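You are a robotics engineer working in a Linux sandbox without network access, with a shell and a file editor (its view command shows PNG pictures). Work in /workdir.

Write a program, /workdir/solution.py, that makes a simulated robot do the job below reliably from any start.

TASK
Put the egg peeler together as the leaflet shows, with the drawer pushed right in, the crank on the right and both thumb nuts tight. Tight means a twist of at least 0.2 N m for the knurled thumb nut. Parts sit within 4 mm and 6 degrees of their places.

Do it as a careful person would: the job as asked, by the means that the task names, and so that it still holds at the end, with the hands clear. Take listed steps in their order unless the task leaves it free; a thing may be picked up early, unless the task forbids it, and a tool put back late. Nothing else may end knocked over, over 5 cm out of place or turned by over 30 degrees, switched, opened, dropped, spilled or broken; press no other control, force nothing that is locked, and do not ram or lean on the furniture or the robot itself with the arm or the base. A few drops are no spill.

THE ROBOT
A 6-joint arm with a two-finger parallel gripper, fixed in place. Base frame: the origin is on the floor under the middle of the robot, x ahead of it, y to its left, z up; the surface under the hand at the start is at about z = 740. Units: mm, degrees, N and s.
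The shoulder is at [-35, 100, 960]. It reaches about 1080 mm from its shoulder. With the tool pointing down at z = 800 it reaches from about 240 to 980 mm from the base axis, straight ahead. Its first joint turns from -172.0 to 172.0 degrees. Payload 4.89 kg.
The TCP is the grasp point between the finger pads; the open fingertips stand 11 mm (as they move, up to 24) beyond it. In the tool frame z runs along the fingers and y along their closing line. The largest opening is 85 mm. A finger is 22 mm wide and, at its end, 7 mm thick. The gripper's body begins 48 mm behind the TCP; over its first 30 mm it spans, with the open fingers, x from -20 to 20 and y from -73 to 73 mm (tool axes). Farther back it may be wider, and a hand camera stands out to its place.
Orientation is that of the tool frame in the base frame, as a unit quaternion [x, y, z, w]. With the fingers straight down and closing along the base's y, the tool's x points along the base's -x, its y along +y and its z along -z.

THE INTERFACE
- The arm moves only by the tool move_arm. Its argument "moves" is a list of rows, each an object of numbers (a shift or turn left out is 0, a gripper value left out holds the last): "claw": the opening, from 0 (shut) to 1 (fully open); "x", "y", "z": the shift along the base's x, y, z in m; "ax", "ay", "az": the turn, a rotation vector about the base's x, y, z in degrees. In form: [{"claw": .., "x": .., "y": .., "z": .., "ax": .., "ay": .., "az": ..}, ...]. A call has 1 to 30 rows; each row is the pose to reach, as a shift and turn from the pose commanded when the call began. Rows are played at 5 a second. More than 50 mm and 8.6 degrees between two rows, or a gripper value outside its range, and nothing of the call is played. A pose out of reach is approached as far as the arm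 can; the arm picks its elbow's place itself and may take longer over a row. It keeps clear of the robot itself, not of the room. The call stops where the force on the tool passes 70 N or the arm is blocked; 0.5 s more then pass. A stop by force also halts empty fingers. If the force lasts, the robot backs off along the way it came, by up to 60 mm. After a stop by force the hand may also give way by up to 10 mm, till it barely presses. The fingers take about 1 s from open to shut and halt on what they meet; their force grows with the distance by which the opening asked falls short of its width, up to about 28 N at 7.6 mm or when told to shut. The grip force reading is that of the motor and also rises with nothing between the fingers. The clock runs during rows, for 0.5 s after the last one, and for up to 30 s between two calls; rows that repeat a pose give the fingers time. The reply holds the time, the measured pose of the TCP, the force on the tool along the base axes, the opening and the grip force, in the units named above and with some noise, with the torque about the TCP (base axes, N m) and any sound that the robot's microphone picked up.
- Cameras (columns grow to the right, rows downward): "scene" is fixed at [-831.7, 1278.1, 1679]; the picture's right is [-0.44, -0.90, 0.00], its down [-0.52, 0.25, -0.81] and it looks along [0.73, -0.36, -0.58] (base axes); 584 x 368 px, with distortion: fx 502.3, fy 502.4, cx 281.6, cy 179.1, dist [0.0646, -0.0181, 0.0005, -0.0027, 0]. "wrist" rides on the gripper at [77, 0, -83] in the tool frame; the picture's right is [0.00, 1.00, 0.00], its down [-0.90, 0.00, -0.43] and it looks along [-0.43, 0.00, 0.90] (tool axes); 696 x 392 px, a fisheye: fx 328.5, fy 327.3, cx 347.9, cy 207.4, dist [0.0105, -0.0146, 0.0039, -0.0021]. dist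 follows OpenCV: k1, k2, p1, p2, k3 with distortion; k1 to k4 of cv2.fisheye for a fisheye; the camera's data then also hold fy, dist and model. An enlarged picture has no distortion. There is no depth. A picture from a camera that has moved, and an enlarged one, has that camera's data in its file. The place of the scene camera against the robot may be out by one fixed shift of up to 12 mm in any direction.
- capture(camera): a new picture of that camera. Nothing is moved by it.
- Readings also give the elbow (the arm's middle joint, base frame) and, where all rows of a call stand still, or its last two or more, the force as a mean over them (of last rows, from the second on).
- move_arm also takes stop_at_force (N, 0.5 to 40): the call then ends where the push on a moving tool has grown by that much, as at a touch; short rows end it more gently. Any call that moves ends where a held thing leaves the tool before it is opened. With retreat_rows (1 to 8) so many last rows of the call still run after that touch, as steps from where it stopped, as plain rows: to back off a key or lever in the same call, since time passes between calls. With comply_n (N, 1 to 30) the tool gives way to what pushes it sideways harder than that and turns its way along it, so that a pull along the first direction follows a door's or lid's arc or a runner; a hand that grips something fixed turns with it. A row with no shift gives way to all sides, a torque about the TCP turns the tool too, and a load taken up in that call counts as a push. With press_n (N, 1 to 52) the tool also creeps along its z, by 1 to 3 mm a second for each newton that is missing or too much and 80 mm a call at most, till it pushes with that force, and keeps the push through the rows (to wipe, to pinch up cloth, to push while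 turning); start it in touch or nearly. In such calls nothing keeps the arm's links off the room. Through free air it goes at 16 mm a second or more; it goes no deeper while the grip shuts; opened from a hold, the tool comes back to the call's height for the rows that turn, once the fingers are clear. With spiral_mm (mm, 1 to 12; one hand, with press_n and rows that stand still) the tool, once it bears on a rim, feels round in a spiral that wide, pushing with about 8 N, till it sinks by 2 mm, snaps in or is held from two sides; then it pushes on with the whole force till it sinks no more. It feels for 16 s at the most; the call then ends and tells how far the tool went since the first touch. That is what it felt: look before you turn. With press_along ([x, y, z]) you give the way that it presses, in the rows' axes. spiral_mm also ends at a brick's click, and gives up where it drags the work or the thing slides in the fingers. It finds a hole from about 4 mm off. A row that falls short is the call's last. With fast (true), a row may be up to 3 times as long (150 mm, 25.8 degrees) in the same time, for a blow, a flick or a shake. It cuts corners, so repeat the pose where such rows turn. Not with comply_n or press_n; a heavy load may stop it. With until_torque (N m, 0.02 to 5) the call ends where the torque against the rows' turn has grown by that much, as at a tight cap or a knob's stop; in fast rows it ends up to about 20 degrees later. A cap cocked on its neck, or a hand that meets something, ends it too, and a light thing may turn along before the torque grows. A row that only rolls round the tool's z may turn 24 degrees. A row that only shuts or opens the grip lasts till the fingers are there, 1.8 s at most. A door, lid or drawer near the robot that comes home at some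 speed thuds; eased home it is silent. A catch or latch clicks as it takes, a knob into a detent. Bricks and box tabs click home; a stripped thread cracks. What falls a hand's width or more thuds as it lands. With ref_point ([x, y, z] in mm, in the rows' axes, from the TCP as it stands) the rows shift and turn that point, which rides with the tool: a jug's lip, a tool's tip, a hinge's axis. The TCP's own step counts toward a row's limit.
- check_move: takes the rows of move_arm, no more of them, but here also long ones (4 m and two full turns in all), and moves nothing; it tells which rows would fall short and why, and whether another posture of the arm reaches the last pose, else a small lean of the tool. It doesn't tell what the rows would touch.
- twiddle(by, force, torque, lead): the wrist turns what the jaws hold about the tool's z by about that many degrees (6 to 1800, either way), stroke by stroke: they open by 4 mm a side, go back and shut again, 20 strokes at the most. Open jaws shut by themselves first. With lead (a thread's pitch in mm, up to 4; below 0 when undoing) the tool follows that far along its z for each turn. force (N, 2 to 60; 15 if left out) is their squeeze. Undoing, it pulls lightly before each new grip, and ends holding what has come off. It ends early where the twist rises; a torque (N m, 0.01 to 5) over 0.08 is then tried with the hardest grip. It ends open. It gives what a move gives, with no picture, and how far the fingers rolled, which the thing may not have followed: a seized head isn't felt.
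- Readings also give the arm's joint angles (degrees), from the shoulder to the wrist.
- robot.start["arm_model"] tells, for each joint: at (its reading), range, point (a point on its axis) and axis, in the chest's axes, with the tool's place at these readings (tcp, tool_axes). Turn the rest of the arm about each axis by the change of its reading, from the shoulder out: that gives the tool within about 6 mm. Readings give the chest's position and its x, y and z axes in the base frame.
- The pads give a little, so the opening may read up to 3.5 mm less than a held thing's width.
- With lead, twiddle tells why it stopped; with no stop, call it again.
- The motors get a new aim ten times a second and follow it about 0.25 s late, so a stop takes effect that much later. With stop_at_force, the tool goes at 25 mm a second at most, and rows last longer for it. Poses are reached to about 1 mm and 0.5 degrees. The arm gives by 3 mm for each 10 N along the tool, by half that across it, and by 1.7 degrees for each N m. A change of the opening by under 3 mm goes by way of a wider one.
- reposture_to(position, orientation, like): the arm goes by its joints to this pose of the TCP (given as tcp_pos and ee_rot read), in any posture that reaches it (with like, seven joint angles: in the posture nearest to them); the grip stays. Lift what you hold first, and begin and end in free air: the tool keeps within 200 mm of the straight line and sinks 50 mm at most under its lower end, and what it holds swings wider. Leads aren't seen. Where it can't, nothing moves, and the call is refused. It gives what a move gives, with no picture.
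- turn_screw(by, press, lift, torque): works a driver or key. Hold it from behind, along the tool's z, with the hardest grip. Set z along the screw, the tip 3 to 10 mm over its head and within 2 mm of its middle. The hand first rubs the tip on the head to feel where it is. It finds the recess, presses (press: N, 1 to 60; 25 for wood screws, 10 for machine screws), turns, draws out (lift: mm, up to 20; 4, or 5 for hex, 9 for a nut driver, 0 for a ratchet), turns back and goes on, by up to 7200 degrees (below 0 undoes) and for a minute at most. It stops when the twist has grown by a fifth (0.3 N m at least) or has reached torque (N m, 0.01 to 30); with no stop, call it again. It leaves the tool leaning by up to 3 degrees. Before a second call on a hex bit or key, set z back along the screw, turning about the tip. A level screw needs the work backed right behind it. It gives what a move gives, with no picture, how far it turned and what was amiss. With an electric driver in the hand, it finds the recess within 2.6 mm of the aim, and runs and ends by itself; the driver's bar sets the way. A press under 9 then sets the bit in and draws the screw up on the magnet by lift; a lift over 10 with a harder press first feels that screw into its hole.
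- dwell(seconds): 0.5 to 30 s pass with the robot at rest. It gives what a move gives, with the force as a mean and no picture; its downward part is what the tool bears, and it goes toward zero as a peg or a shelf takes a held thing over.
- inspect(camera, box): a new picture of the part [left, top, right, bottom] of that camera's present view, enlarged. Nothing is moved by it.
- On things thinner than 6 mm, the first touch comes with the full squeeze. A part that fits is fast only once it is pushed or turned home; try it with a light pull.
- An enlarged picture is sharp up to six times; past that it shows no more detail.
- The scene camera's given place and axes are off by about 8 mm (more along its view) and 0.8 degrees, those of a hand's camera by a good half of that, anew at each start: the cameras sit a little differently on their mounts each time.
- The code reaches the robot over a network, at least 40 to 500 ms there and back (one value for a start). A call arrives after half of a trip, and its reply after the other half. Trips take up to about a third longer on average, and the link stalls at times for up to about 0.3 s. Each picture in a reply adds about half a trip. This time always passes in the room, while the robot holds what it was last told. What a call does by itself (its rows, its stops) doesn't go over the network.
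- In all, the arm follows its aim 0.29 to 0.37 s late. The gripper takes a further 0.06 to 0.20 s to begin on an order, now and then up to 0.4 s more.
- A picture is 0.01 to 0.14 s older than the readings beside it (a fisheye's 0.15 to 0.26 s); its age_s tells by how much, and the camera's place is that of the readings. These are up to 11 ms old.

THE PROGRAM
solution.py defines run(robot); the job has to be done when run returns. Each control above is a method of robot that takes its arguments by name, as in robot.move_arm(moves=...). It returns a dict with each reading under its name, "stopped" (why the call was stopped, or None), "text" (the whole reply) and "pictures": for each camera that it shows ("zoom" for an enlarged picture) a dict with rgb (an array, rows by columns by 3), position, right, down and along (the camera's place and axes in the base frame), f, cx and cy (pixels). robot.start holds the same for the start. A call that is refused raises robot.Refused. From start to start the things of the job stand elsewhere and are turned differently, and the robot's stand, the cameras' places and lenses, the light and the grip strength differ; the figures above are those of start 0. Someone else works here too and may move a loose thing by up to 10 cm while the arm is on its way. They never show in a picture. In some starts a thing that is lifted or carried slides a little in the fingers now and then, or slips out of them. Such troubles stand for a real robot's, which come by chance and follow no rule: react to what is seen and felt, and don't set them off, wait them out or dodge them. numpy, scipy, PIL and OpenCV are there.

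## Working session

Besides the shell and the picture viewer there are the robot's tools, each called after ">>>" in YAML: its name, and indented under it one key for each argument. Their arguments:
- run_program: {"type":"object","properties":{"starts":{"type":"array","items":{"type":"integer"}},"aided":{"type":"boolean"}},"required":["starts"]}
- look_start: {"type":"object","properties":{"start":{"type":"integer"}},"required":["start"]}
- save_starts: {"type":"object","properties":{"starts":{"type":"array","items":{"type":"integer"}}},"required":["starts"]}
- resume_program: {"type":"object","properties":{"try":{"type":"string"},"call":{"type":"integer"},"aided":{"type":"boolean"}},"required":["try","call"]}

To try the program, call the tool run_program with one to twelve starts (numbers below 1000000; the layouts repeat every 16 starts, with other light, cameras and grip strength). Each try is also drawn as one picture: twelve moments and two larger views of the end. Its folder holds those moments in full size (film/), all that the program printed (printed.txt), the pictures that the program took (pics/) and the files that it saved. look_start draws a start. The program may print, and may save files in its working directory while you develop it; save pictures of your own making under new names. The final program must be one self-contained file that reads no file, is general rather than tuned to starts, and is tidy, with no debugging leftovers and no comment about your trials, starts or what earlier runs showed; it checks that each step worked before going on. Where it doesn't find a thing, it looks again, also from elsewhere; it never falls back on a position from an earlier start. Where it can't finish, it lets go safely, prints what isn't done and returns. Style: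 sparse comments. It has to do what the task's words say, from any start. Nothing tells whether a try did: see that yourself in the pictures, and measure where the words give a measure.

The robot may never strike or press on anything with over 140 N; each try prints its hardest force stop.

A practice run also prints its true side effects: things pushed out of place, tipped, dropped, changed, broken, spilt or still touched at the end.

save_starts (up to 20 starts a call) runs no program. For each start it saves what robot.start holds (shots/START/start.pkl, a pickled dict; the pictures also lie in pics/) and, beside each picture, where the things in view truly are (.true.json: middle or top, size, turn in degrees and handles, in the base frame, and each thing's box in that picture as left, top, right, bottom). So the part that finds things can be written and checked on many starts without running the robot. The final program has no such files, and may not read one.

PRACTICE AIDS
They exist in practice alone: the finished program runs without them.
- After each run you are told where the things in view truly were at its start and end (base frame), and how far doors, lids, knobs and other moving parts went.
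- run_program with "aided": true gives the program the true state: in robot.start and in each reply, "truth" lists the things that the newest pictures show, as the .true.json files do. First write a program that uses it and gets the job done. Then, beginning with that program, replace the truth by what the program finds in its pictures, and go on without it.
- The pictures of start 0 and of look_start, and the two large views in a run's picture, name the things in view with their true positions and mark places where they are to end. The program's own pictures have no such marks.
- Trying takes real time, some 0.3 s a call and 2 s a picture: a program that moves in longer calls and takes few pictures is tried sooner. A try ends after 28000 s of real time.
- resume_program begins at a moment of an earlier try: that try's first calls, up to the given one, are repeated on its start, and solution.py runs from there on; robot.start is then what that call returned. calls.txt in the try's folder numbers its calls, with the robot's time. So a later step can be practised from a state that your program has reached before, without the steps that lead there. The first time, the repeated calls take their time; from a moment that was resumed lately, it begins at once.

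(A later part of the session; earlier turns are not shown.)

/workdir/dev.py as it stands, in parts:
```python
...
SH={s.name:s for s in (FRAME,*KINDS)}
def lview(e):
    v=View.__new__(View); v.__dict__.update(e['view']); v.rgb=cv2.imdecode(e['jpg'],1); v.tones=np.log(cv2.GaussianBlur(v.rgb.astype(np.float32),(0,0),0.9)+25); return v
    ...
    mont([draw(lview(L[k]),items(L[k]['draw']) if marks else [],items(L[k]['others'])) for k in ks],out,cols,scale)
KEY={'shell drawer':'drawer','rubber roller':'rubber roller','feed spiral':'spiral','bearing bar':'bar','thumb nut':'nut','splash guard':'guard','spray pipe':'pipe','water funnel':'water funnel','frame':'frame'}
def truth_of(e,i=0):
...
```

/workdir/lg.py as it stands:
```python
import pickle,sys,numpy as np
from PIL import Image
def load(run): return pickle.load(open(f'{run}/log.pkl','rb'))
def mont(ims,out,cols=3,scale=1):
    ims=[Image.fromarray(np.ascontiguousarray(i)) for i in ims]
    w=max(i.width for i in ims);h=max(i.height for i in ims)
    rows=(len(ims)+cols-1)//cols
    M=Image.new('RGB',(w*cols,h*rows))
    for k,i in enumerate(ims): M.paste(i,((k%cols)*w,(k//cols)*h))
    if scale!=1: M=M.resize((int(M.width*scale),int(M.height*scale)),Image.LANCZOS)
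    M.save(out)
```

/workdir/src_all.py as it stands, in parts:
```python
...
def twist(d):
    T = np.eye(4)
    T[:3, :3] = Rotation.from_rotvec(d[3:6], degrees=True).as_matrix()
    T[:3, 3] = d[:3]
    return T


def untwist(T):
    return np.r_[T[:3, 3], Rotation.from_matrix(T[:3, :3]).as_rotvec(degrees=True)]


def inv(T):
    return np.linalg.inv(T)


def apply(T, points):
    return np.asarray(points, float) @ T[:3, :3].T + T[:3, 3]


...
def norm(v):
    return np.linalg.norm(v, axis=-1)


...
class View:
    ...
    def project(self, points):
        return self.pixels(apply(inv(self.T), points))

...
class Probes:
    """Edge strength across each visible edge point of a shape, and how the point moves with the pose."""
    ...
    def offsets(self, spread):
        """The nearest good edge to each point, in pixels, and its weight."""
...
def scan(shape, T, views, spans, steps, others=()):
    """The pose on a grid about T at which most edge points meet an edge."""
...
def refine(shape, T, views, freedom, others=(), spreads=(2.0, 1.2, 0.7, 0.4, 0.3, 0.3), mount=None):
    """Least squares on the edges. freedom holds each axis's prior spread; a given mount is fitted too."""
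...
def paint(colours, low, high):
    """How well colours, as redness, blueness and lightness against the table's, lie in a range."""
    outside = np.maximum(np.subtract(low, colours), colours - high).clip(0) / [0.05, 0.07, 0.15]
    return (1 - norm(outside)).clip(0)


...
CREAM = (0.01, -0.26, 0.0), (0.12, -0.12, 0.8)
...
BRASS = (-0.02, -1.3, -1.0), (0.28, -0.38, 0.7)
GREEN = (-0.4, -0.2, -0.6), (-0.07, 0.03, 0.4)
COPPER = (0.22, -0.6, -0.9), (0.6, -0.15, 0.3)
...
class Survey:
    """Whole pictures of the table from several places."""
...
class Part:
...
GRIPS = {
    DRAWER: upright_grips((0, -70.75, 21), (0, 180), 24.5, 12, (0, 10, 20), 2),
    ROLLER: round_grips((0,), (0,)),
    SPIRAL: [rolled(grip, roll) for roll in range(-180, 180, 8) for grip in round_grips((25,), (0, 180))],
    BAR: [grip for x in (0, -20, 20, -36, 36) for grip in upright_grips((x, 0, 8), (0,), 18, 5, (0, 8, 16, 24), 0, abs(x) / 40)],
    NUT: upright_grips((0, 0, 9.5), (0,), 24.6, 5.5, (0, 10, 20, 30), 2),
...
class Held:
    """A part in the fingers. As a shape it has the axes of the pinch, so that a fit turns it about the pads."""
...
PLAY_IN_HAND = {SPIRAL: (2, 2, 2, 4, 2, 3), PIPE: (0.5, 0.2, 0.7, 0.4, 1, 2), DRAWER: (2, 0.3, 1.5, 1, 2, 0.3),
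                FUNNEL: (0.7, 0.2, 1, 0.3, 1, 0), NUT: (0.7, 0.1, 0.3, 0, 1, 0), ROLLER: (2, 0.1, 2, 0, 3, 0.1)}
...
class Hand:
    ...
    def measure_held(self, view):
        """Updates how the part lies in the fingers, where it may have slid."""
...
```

View /workdir/v/a.png

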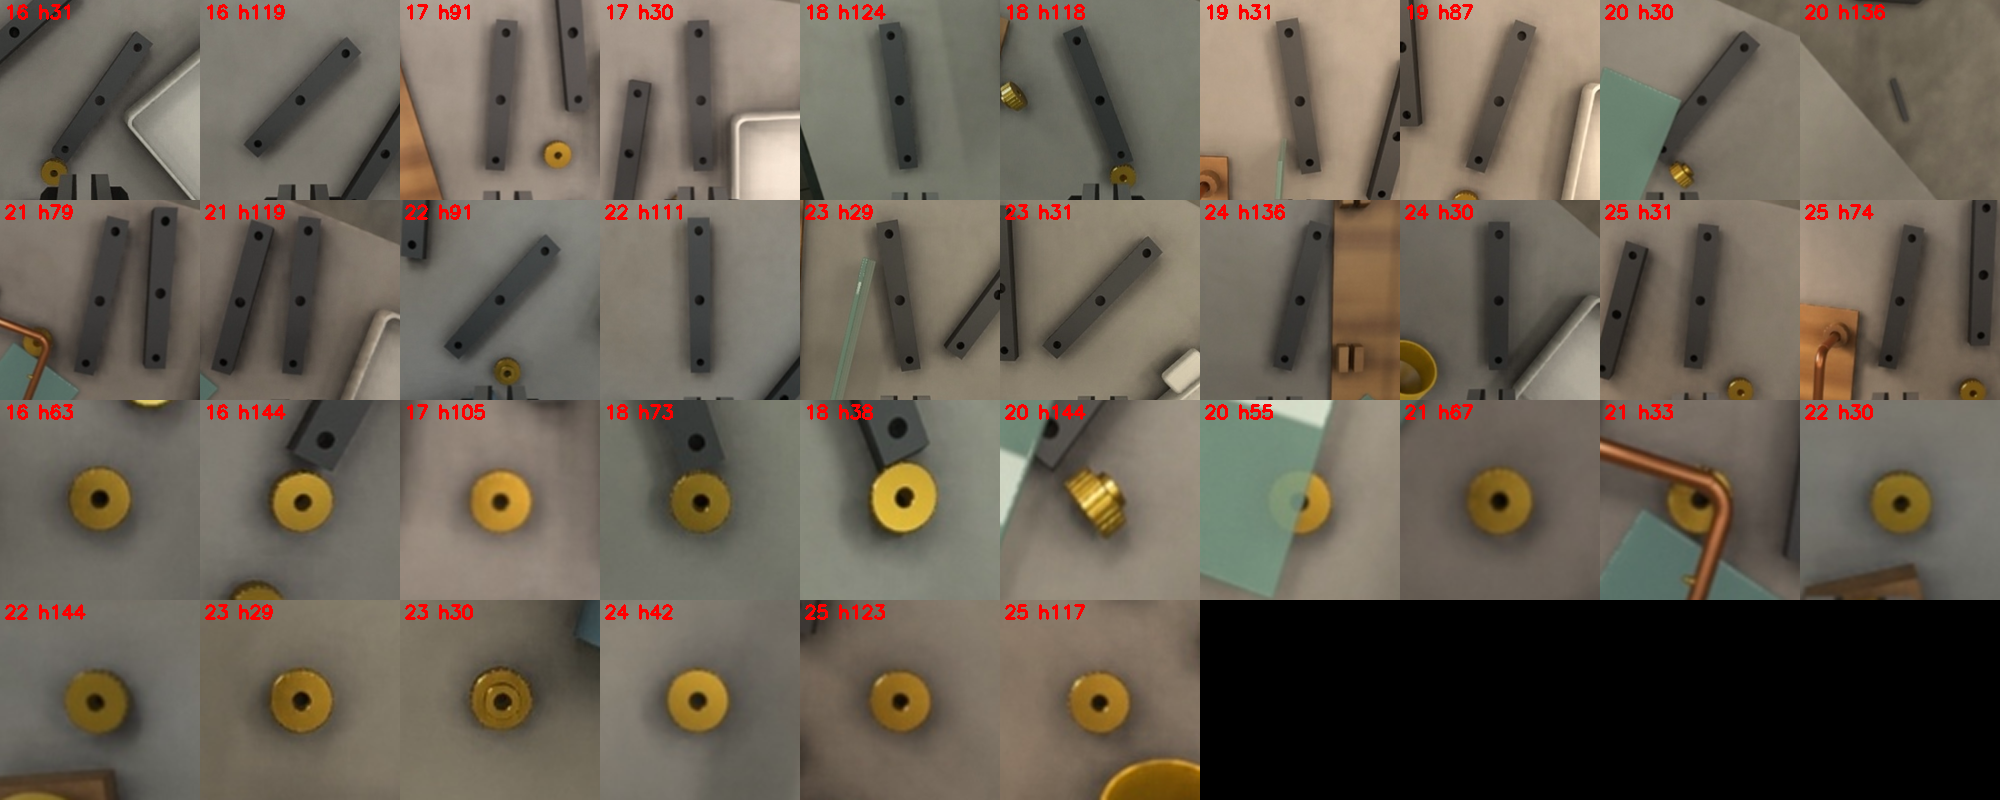

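```bash
cd /workdir; cat > s_.py <<'E'
from dev import *
ims=[]
for r in sorted(glob.glob('runs/01[345]_*')):
    try: L=load(r)
    except Exception: continue
    for e in L:
        if e['name']=='spot' and e['draw'][0][0]=='thumb nut':
            v=lview(e); uv=v.project(apply(e['draw'][0][1],(0,0,10))); s=norm(v.project(apply(e['draw'][0][1],(20,0,10)))-uv)
            im=cv2.resize(cv2.getRectSubPix(v.rgb,(int(2*s),int(2*s)),tuple(map(float,uv))),(160,160),interpolation=cv2.INTER_AREA)
            cv2.putText(im,f'L{int(r.split("start")[1])%16}',(4,18),0,.6,(255,0,0),2); ims.append(im)
mont(ims,'v/a.png',11,1)
for s in range(16):
    for f in glob.glob(f'shots/{s}/pics/*scene*.true.json'):
        t=json.load(open(f)); t=t['things'] if isinstance(t,dict) else t
        print(s,[(x['name'][:14],x.get('tilt')) for x in t if x.get('tilt')])
E
python s_.py; cat runs/016_start23/log.txt | grep -i "nut" | cut -c1-150
```

```text
0 [('feed spiral wi', 82)]
1 [('feed spiral wi', 82)]
2 [('feed spiral wi', 82)]
3 [('feed spiral wi', 82)]
4 [('feed spiral wi', 82)]
5 [('feed spiral wi', 82)]
6 [('feed spiral wi', 82)]
7 [('feed spiral wi', 82)]
8 [('feed spiral wi', 82)]
9 [('feed spiral wi', 82)]
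10 [('feed spiral wi', 82)]
11 [('feed spiral wi', 82)]
12 [('feed spiral wi', 82)]
13 [('feed spiral wi', 82)]
14 [('feed spiral wi', 82)]
15 [('feed spiral wi', 82)]
  31   57.4 loose [('water funnel', [430.6, 580.3, 744.1, -0.0]), ('shell drawer', [139.6, 591.4, 739.1, 23.9]), ('rubber roller', [59.8, 750.9, 760.4
  41  107.3 spot thumb nut <0.96 n92> [-0.03  0.12  0.    0.   -0.    0.  ] #1
  47  120.3 dropped thumb nut [374.39 514.61 768.8 ]
  49  125.3 spot thumb nut <0.99 n72> [-0.7   0.37 -0.    0.   -0.    0.  ] #2
  55  138.3 dropped thumb nut [479.69 648.88 769.73]
```

View /workdir/v/a.png

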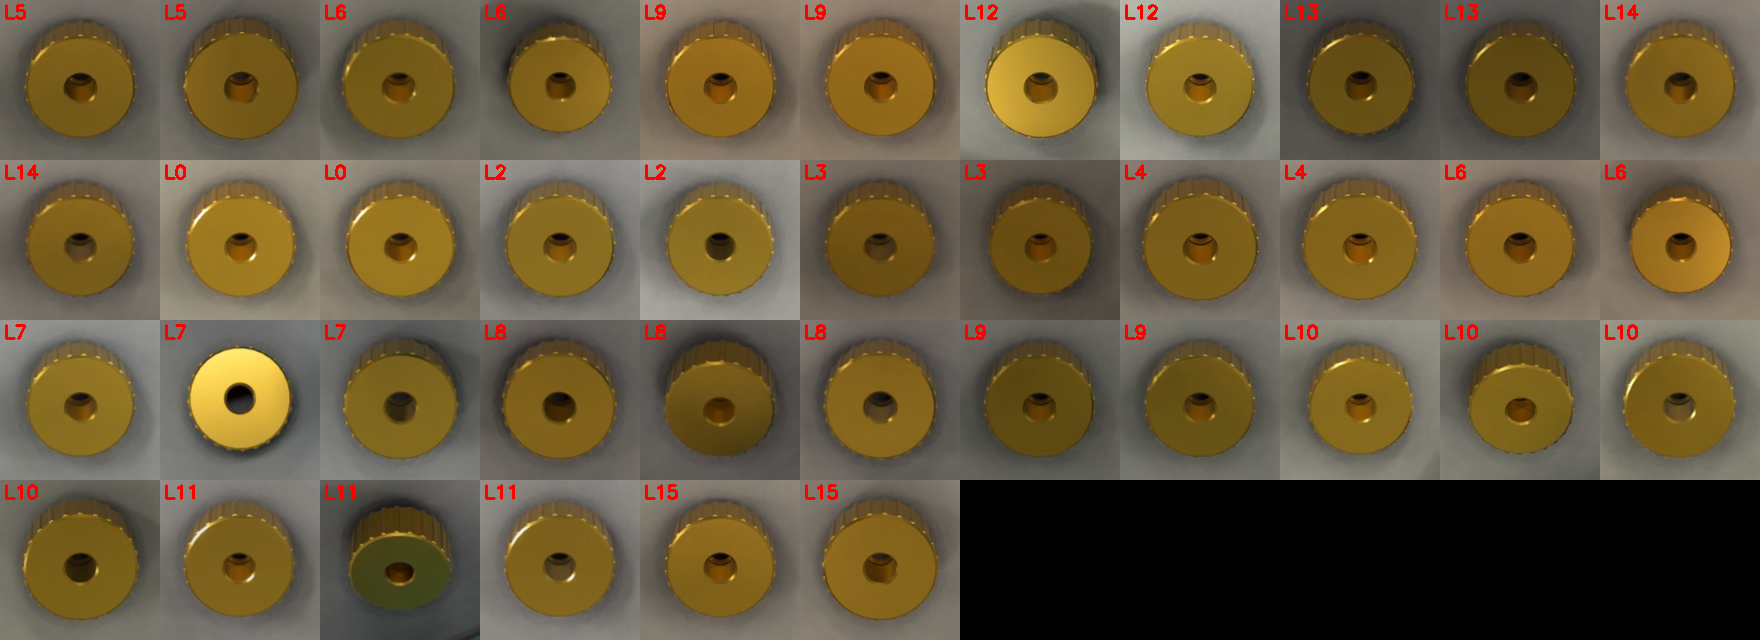

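```bash
cd /workdir; nproc; cat > t12.py <<'E'
from dev import *
import multiprocessing as mp
cv2.setNumThreads(1)
cases=pickle.load(open('v/held.pkl','rb'))
class O: pass
CRIT={'shell drawer':[(100,61,0),(-100,61,0)],'rubber roller':[(112,0,0),(-112,0,0)],'feed spiral':[(112,0,0),(-112,0,0)],'bearing bar':[(55,0,0),(-55,0,0)],'thumb nut':[(0,0,0)],'splash guard':[(100,0,0),(-100,0,0)],'spray pipe':[(112,0,0),(-112,0,0)],'water funnel':[(0,0,0)]}
def job(a):
    (r,k,e),seed=a
    n,T=e['draw'][0]; shape=SH[n]; v=lview(e); M=inv(v.hand)@T
    g=min(GRIPS[shape],key=lambda g:norm(untwist(g.T@M)))
    rng=np.random.default_rng(seed*1000+k)
    d=np.zeros(6)
    if seed==1: d[4]=rng.choice([-1,1])*rng.uniform(3,9)
    if seed==2: d[[0,2]]=rng.uniform(-6,6,2)
    if seed==3: d[[0,2,4]]=rng.uniform(-5,5,3)
    held=Held(Part(shape,T),g); held.pinch=twist(d)@M@g.pinch
    h=Hand.__new__(Hand); h.held=held; h.arm=O(); h.arm.gap=g.width
    t=time.process_time(); h.measure_held(v); t=time.process_time()-t
    E=apply(v.hand@held.T,CRIT[n])-apply(T,CRIT[n])
    return n,r,k,seed,norm(E[:,:2]).max(),abs(E[:,2]).max(),t,untwist(inv(T)@v.hand@held.T)
if __name__=='__main__':
    sel=[c for c in cases if len(sys.argv)<2 or sys.argv[1] in c[2]['draw'][0][0]]
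    with mp.Pool() as p: R=p.map(job,[(c,s) for c in sel for s in range(4)],chunksize=2)
    for n in SH:
        for s in range(4):
            x=np.array([r[4:7] for r in R if r[0]==n and r[3]==s])
            if len(x): print(f'{n:14} {s} n={len(x)} xy med {np.median(x[:,0]):.2f} p90 {np.percentile(x[:,0],90):.2f} max {x[:,0].max():.1f} | z p90 {np.percentile(x[:,1],90):.1f} max {x[:,1].max():.1f} | t {x[:,2].mean():.2f}')
    for r in R:
        if r[3]==0 and max(r[4:6])>1.5: print(r[:3],np.round(r[4:6],1),r[7])
E
OMP_NUM_THREADS=1 OPENBLAS_NUM_THREADS=1 python t12.py
```

```text
2
water funnel   0 n=13 xy med 0.11 p90 0.23 max 0.8 | z p90 0.2 max 2.8 | t 0.09
water funnel   1 n=13 xy med 0.20 p90 1.90 max 4.2 | z p90 0.2 max 2.8 | t 0.09
water funnel   2 n=13 xy med 0.19 p90 0.74 max 1.2 | z p90 0.8 max 2.6 | t 0.09
water funnel   3 n=13 xy med 0.24 p90 1.85 max 8.9 | z p90 2.4 max 5.6 | t 0.09
shell drawer   0 n=18 xy med 0.17 p90 0.48 max 1.0 | z p90 3.2 max 13.1 | t 0.11
shell drawer   1 n=18 xy med 0.81 p90 1.47 max 2.1 | z p90 5.3 max 13.0 | t 0.10
shell drawer   2 n=18 xy med 0.38 p90 1.47 max 10.6 | z p90 4.2 max 12.9 | t 0.11
shell drawer   3 n=18 xy med 0.48 p90 0.98 max 5.7 | z p90 5.7 max 13.1 | t 0.11
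rubber roller  0 n=37 xy med 0.08 p90 0.17 max 0.2 | z p90 1.0 max 1.6 | t 0.10
rubber roller  1 n=37 xy med 0.09 p90 0.23 max 2.2 | z p90 2.0 max 5.0 | t 0.10
rubber roller  2 n=37 xy med 0.13 p90 2.35 max 4.5 | z p90 1.6 max 7.9 | t 0.10
rubber roller  3 n=37 xy med 0.12 p90 0.29 max 4.3 | z p90 1.6 max 3.3 | t 0.11
spray pipe     0 n=18 xy med 0.31 p90 21.07 max 52.3 | z p90 4.3 max 6.0 | t 2.03
spray pipe     1 n=18 xy med 0.24 p90 19.50 max 51.7 | z p90 5.5 max 6.3 | t 1.98
spray pipe     2 n=18 xy med 0.34 p90 19.18 max 46.8 | z p90 4.4 max 6.3 | t 2.07
spray pipe     3 n=18 xy med 0.31 p90 20.85 max 45.4 | z p90 4.7 max 8.3 | t 2.04
splash guard   0 n=23 xy med 0.17 p90 6.70 max 20.3 | z p90 12.9 max 15.9 | t 0.07
splash guard   1 n=23 xy med 8.52 p90 13.48 max 15.0 | z p90 17.1 max 21.7 | t 0.07
splash guard   2 n=23 xy med 2.05 p90 7.94 max 23.7 | z p90 17.1 max 29.2 | t 0.07
splash guard   3 n=23 xy med 3.91 p90 12.73 max 14.9 | z p90 17.2 max 24.6 | t 0.07
bearing bar    0 n=34 xy med 0.09 p90 0.16 max 0.2 | z p90 0.4 max 0.5 | t 0.09
bearing bar    1 n=34 xy med 0.25 p90 0.80 max 2.1 | z p90 2.1 max 2.9 | t 0.09
bearing bar    2 n=34 xy med 0.20 p90 0.86 max 6.0 | z p90 2.0 max 2.8 | t 0.09
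bearing bar    3 n=34 xy med 0.23 p90 0.76 max 0.9 | z p90 1.9 max 2.8 | t 0.09
feed spiral    0 n=17 xy med 0.33 p90 0.58 max 0.8 | z p90 0.9 max 1.3 | t 2.38
feed spiral    1 n=17 xy med 1.13 p90 2.77 max 3.2 | z p90 13.5 max 18.4 | t 2.37
feed spiral    2 n=17 xy med 1.00 p90 3.04 max 3.9 | z p90 9.0 max 11.8 | t 2.43
feed spiral    3 n=17 xy med 1.05 p90 2.52 max 3.3 | z p90 6.5 max 8.6 | t 2.35
thumb nut      0 n=39 xy med 0.04 p90 0.34 max 4.6 | z p90 0.1 max 7.2 | t 0.06
thumb nut      1 n=39 xy med 2.42 p90 3.87 max 6.8 | z p90 4.4 max 9.0 | t 0.06
thumb nut      2 n=39 xy med 2.33 p90 4.96 max 6.1 | z p90 5.1 max 6.5 | t 0.06
thumb nut      3 n=39 xy med 1.81 p90 4.83 max 7.2 | z p90 5.0 max 7.6 | t 0.06
('water funnel', '014_start53', 41) [0.8 2.8] [ 0.8   0.1   2.78  0.1  -2.66  0.  ]
('splash guard', '014_start54', 33) [ 4.  11.3] [ 3.85 -0.    6.51 -0.01 -2.75 -0.01]
('splash guard', '014_start57', 33) [ 5.1 10.8] [-4.92 -0.   -5.45 -0.    3.1  -0.  ]
('spray pipe', '014_start60', 37) [7.7 0.5] [-0.29 -7.35 -0.13 -6.6   0.2   0.2 ]
('splash guard', '014_start61', 33) [ 3.1 13.3] [ 3.03  0.05  8.39  0.   -2.82 -0.02]
('shell drawer', '015_start64', 1) [0.4 1.9] [ 0.29  0.16 -0.33  0.19 -1.02 -0.04]
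('shell drawer', '015_start65', 1) [1.  6.2] [-1.1   0.12 -2.81  0.39  2.16 -0.1 ]
('spray pipe', '015_start66', 46) [17.7  3.6] [ 1.07  5.59 -3.    2.62 -0.48 -6.16]
('spray pipe', '015_start66', 48) [14.9  1.6] [ 0.02 -2.12 -1.39 -1.83 -0.09 -6.55]
('spray pipe', '015_start66', 50) [28.9  1.5] [ -0.21  -1.02  -1.34  -1.14   0.06 -14.29]
('spray pipe', '015_start66', 52) [52.3  6. ] [  2.38   5.02  -5.85   3.26  -0.84 -24.14]
('spray pipe', '015_start66', 54) [7.9 5.9] [ 0.28  2.15 -5.48  0.18 -0.14 -2.97]
('rubber roller', '015_start68', 11) [0.2 1.6] [-0.05 -0.05 -0.49 -0.    0.58 -0.05]
('thumb nut', '015_start68', 37) [4.6 1. ] [-4.57 -0.02  1.02  0.    4.73 -0.  ]
('splash guard', '015_start70', 41) [1.3 4.3] [-1.29  0.   -4.13  0.    0.09 -0.  ]
('shell drawer', '015_start72', 1) [ 0.6 13.1] [  0.51  -0.01 -12.16   0.04   0.57  -0.03]
('thumb nut', '015_start72', 36) [4.4 7.2] [ 4.47 -0.   -7.17  0.   -2.09  0.  ]
('splash guard', '015_start75', 44) [7.1 7. ] [ 7.02 -0.   -3.02  0.    2.3  -0.01]
('splash guard', '015_start75', 50) [20.3 15.2] [19.34  0.01 -1.3   0.02 -7.98  0.01]
('splash guard', '015_start75', 51) [16.5 15.9] [15.52  0.02 -1.47  0.03 -8.3  -0.  ]
```

```bash
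cd /workdir; cat > t13.py <<'E'
from t12 import *
def sharp(shape,T,v,mm):
    p=Probes(shape,T,v,1.0)
    if not p.count: return 0
    off,good=p.offsets(np.maximum(.3*p.scale,.7))
    return (good*np.exp(-0.5*(off/np.maximum(mm*p.scale,0.6))**2)).mean()
def job(a):
    (r,k,e),seed=a
    n,T=e['draw'][0]; shape=SH[n]; v=lview(e); M=inv(v.hand)@T
    g=min(GRIPS[shape],key=lambda g:norm(untwist(g.T@M)))
    rng=np.random.default_rng(seed*1000+k)
    d=np.zeros(6)
    if seed==1: d[4]=rng.choice([-1,1])*rng.uniform(3,9)
    if seed==2: d[[0,2]]=rng.uniform(-6,6,2)
    if seed==3: d[[0,2,4]]=rng.uniform(-5,5,3)
    held=Held(Part(shape,T),g); held.pinch=twist(d)@M@g.pinch
    play = PLAY_IN_HAND.get(shape, (1, 0.1, 0.4, 0.2, 1, 0.1)); start=v.hand@held.pinch
    f0=refine(held,start,[v],play)
    slid=scan(held,start,[v],(10,0,12,0,14,0),(1,1,1,1,1,1))
    f1=refine(held,slid,[v],np.maximum(play,[2,0,3,0,2,0]))
    f2=refine(held,start,[v],np.maximum(play,[5,0,5,0,6,0]),spreads=(4,3,2,1.2,.7,.4,.3,.3))
    out=[]
    for f in (f0,f1,f2):
        E=apply(f.T@held.local,CRIT[n])-apply(T,CRIT[n])
        out.append([norm(E[:,:2]).max(),abs(E[:,2]).max(),f.support,f.count,sharp(held,f.T,v,.25),norm(untwist(inv(start)@f.T))])
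    return n,r,k,seed,np.array(out)
if __name__=='__main__':
    bad=lambda c:(c[0],c[2]['draw'][0][0]) in (('015_start66','spray pipe'),('014_start60','spray pipe'),('015_start75','splash guard'))
    with mp.Pool() as p: R=p.map(job,[(c,s) for c in cases if not bad(c) for s in range(4)],chunksize=2)
    pickle.dump(R,open('v/held_r.pkl','wb'))
E
OMP_NUM_THREADS=1 OPENBLAS_NUM_THREADS=1 python t13.py; cat > t14.py <<'E'
import pickle,numpy as np
R=pickle.load(open('v/held_r.pkl','rb'))
names=sorted({r[0] for r in R})
def ev(tag,rule):
    print(tag)
    for n in names:
        o=[]
        for sl in (0,1):
            x=np.array([r[4][rule(r[4])][:2] for r in R if r[0]==n and (r[3]>0)==sl])
            o.append(f'xy>1.2: {(x[:,0]>1.2).mean():.2f} xy>3: {(x[:,0]>3).mean():.2f} z>4: {(x[:,1]>4).mean():.2f}')
        print(f'  {n:14}',' || '.join(o))
first=np.array([1,0,0])
ev('support',lambda a:np.argmax(a[:,3]*(a[:,2]-.4+.08*first)))
ev('sharp+pen',lambda a:np.argmax(a[:,4]+.04*first-.008*a[:,5]))
ev('sharp+pen cnt',lambda a:np.argmax((a[:,4]+.04*first-.008*a[:,5])*np.minimum(1,a[:,3]/a[0,3])**.5))
ev('f2',lambda a:2)
E
python t14.py
```

```text
support
  bearing bar    xy>1.2: 0.00 xy>3: 0.00 z>4: 0.00 || xy>1.2: 0.04 xy>3: 0.01 z>4: 0.00
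  feed spiral    xy>1.2: 0.00 xy>3: 0.00 z>4: 0.00 || xy>1.2: 0.59 xy>3: 0.22 z>4: 0.59
  rubber roller  xy>1.2: 0.00 xy>3: 0.00 z>4: 0.00 || xy>1.2: 0.07 xy>3: 0.02 z>4: 0.02
  shell drawer   xy>1.2: 0.00 xy>3: 0.00 z>4: 0.06 || xy>1.2: 0.13 xy>3: 0.04 z>4: 0.20
  splash guard   xy>1.2: 0.31 xy>3: 0.19 z>4: 0.25 || xy>1.2: 0.79 xy>3: 0.54 z>4: 0.75
  spray pipe     xy>1.2: 0.00 xy>3: 0.00 z>4: 0.00 || xy>1.2: 0.00 xy>3: 0.00 z>4: 0.00
  thumb nut      xy>1.2: 0.03 xy>3: 0.00 z>4: 0.00 || xy>1.2: 0.64 xy>3: 0.26 z>4: 0.18
  water funnel   xy>1.2: 0.00 xy>3: 0.00 z>4: 0.00 || xy>1.2: 0.10 xy>3: 0.05 z>4: 0.00
sharp+pen
  bearing bar    xy>1.2: 0.00 xy>3: 0.00 z>4: 0.00 || xy>1.2: 0.03 xy>3: 0.01 z>4: 0.00
  feed spiral    xy>1.2: 0.06 xy>3: 0.00 z>4: 0.06 || xy>1.2: 0.63 xy>3: 0.25 z>4: 0.43
  rubber roller  xy>1.2: 0.00 xy>3: 0.00 z>4: 0.00 || xy>1.2: 0.02 xy>3: 0.01 z>4: 0.01
  shell drawer   xy>1.2: 0.00 xy>3: 0.00 z>4: 0.06 || xy>1.2: 0.06 xy>3: 0.00 z>4: 0.17
  splash guard   xy>1.2: 0.31 xy>3: 0.25 z>4: 0.38 || xy>1.2: 0.79 xy>3: 0.46 z>4: 0.67
  spray pipe     xy>1.2: 0.00 xy>3: 0.00 z>4: 0.00 || xy>1.2: 0.00 xy>3: 0.00 z>4: 0.00
  thumb nut      xy>1.2: 0.26 xy>3: 0.03 z>4: 0.03 || xy>1.2: 0.61 xy>3: 0.21 z>4: 0.15
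  water funnel   xy>1.2: 0.00 xy>3: 0.00 z>4: 0.00 || xy>1.2: 0.10 xy>3: 0.05 z>4: 0.00
sharp+pen cnt
  bearing bar    xy>1.2: 0.00 xy>3: 0.00 z>4: 0.00 || xy>1.2: 0.03 xy>3: 0.01 z>4: 0.00
  feed spiral    xy>1.2: 0.06 xy>3: 0.00 z>4: 0.06 || xy>1.2: 0.63 xy>3: 0.25 z>4: 0.43
  rubber roller  xy>1.2: 0.00 xy>3: 0.00 z>4: 0.00 || xy>1.2: 0.02 xy>3: 0.01 z>4: 0.01
  shell drawer   xy>1.2: 0.00 xy>3: 0.00 z>4: 0.06 || xy>1.2: 0.06 xy>3: 0.00 z>4: 0.17
  splash guard   xy>1.2: 0.25 xy>3: 0.19 z>4: 0.31 || xy>1.2: 0.79 xy>3: 0.46 z>4: 0.67
  spray pipe     xy>1.2: 0.00 xy>3: 0.00 z>4: 0.00 || xy>1.2: 0.00 xy>3: 0.00 z>4: 0.00
  thumb nut      xy>1.2: 0.26 xy>3: 0.03 z>4: 0.03 || xy>1.2: 0.61 xy>3: 0.21 z>4: 0.15
  water funnel   xy>1.2: 0.00 xy>3: 0.00 z>4: 0.00 || xy>1.2: 0.10 xy>3: 0.05 z>4: 0.00
f2
  bearing bar    xy>1.2: 0.00 xy>3: 0.00 z>4: 0.00 || xy>1.2: 0.60 xy>3: 0.23 z>4: 0.25
  feed spiral    xy>1.2: 0.00 xy>3: 0.00 z>4: 0.00 || xy>1.2: 0.78 xy>3: 0.25 z>4: 0.55
  rubber roller  xy>1.2: 0.00 xy>3: 0.00 z>4: 0.03 || xy>1.2: 0.30 xy>3: 0.06 z>4: 0.08
  shell drawer   xy>1.2: 0.00 xy>3: 0.00 z>4: 0.06 || xy>1.2: 0.43 xy>3: 0.11 z>4: 0.11
  splash guard   xy>1.2: 0.31 xy>3: 0.00 z>4: 0.25 || xy>1.2: 0.79 xy>3: 0.50 z>4: 0.71
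  spray pipe     xy>1.2: 0.00 xy>3: 0.00 z>4: 0.00 || xy>1.2: 0.39 xy>3: 0.39 z>4: 0.14
  thumb nut      xy>1.2: 0.15 xy>3: 0.00 z>4: 0.00 || xy>1.2: 0.71 xy>3: 0.21 z>4: 0.13
  water funnel   xy>1.2: 0.08 xy>3: 0.00 z>4: 0.00 || xy>1.2: 0.46 xy>3: 0.05 z>4: 0.00
```

```bash
cd /workdir; cat > s_.py <<'E'
from dev import *
ims=[]
for s,name,col in ((21,'spray pipe',COPPER),(21,'splash guard',GREEN),(25,'splash guard',GREEN),(20,'water funnel',BRASS),(22,'spray pipe',COPPER),(25,'rubber roller',CREAM)):
    d=pickle.load(open(f'runs/016_start{s}/drops.pkl','rb'))
    for (n,W),vs in zip(d['drops'],d['close']):
        if n==name:
            S=Survey([lview(e) for e in vs],d['F'][2,3],np.r_[W[:2,3],740]); k=0
            ims+=[S.views[k].rgb,np.repeat((paint(S.colours[k],*col)*255).astype(np.uint8)[...,None],3,2)]; break
mont(ims,'v/a.png',4,0.6)
E
python s_.py
```

```text
(no output)
```

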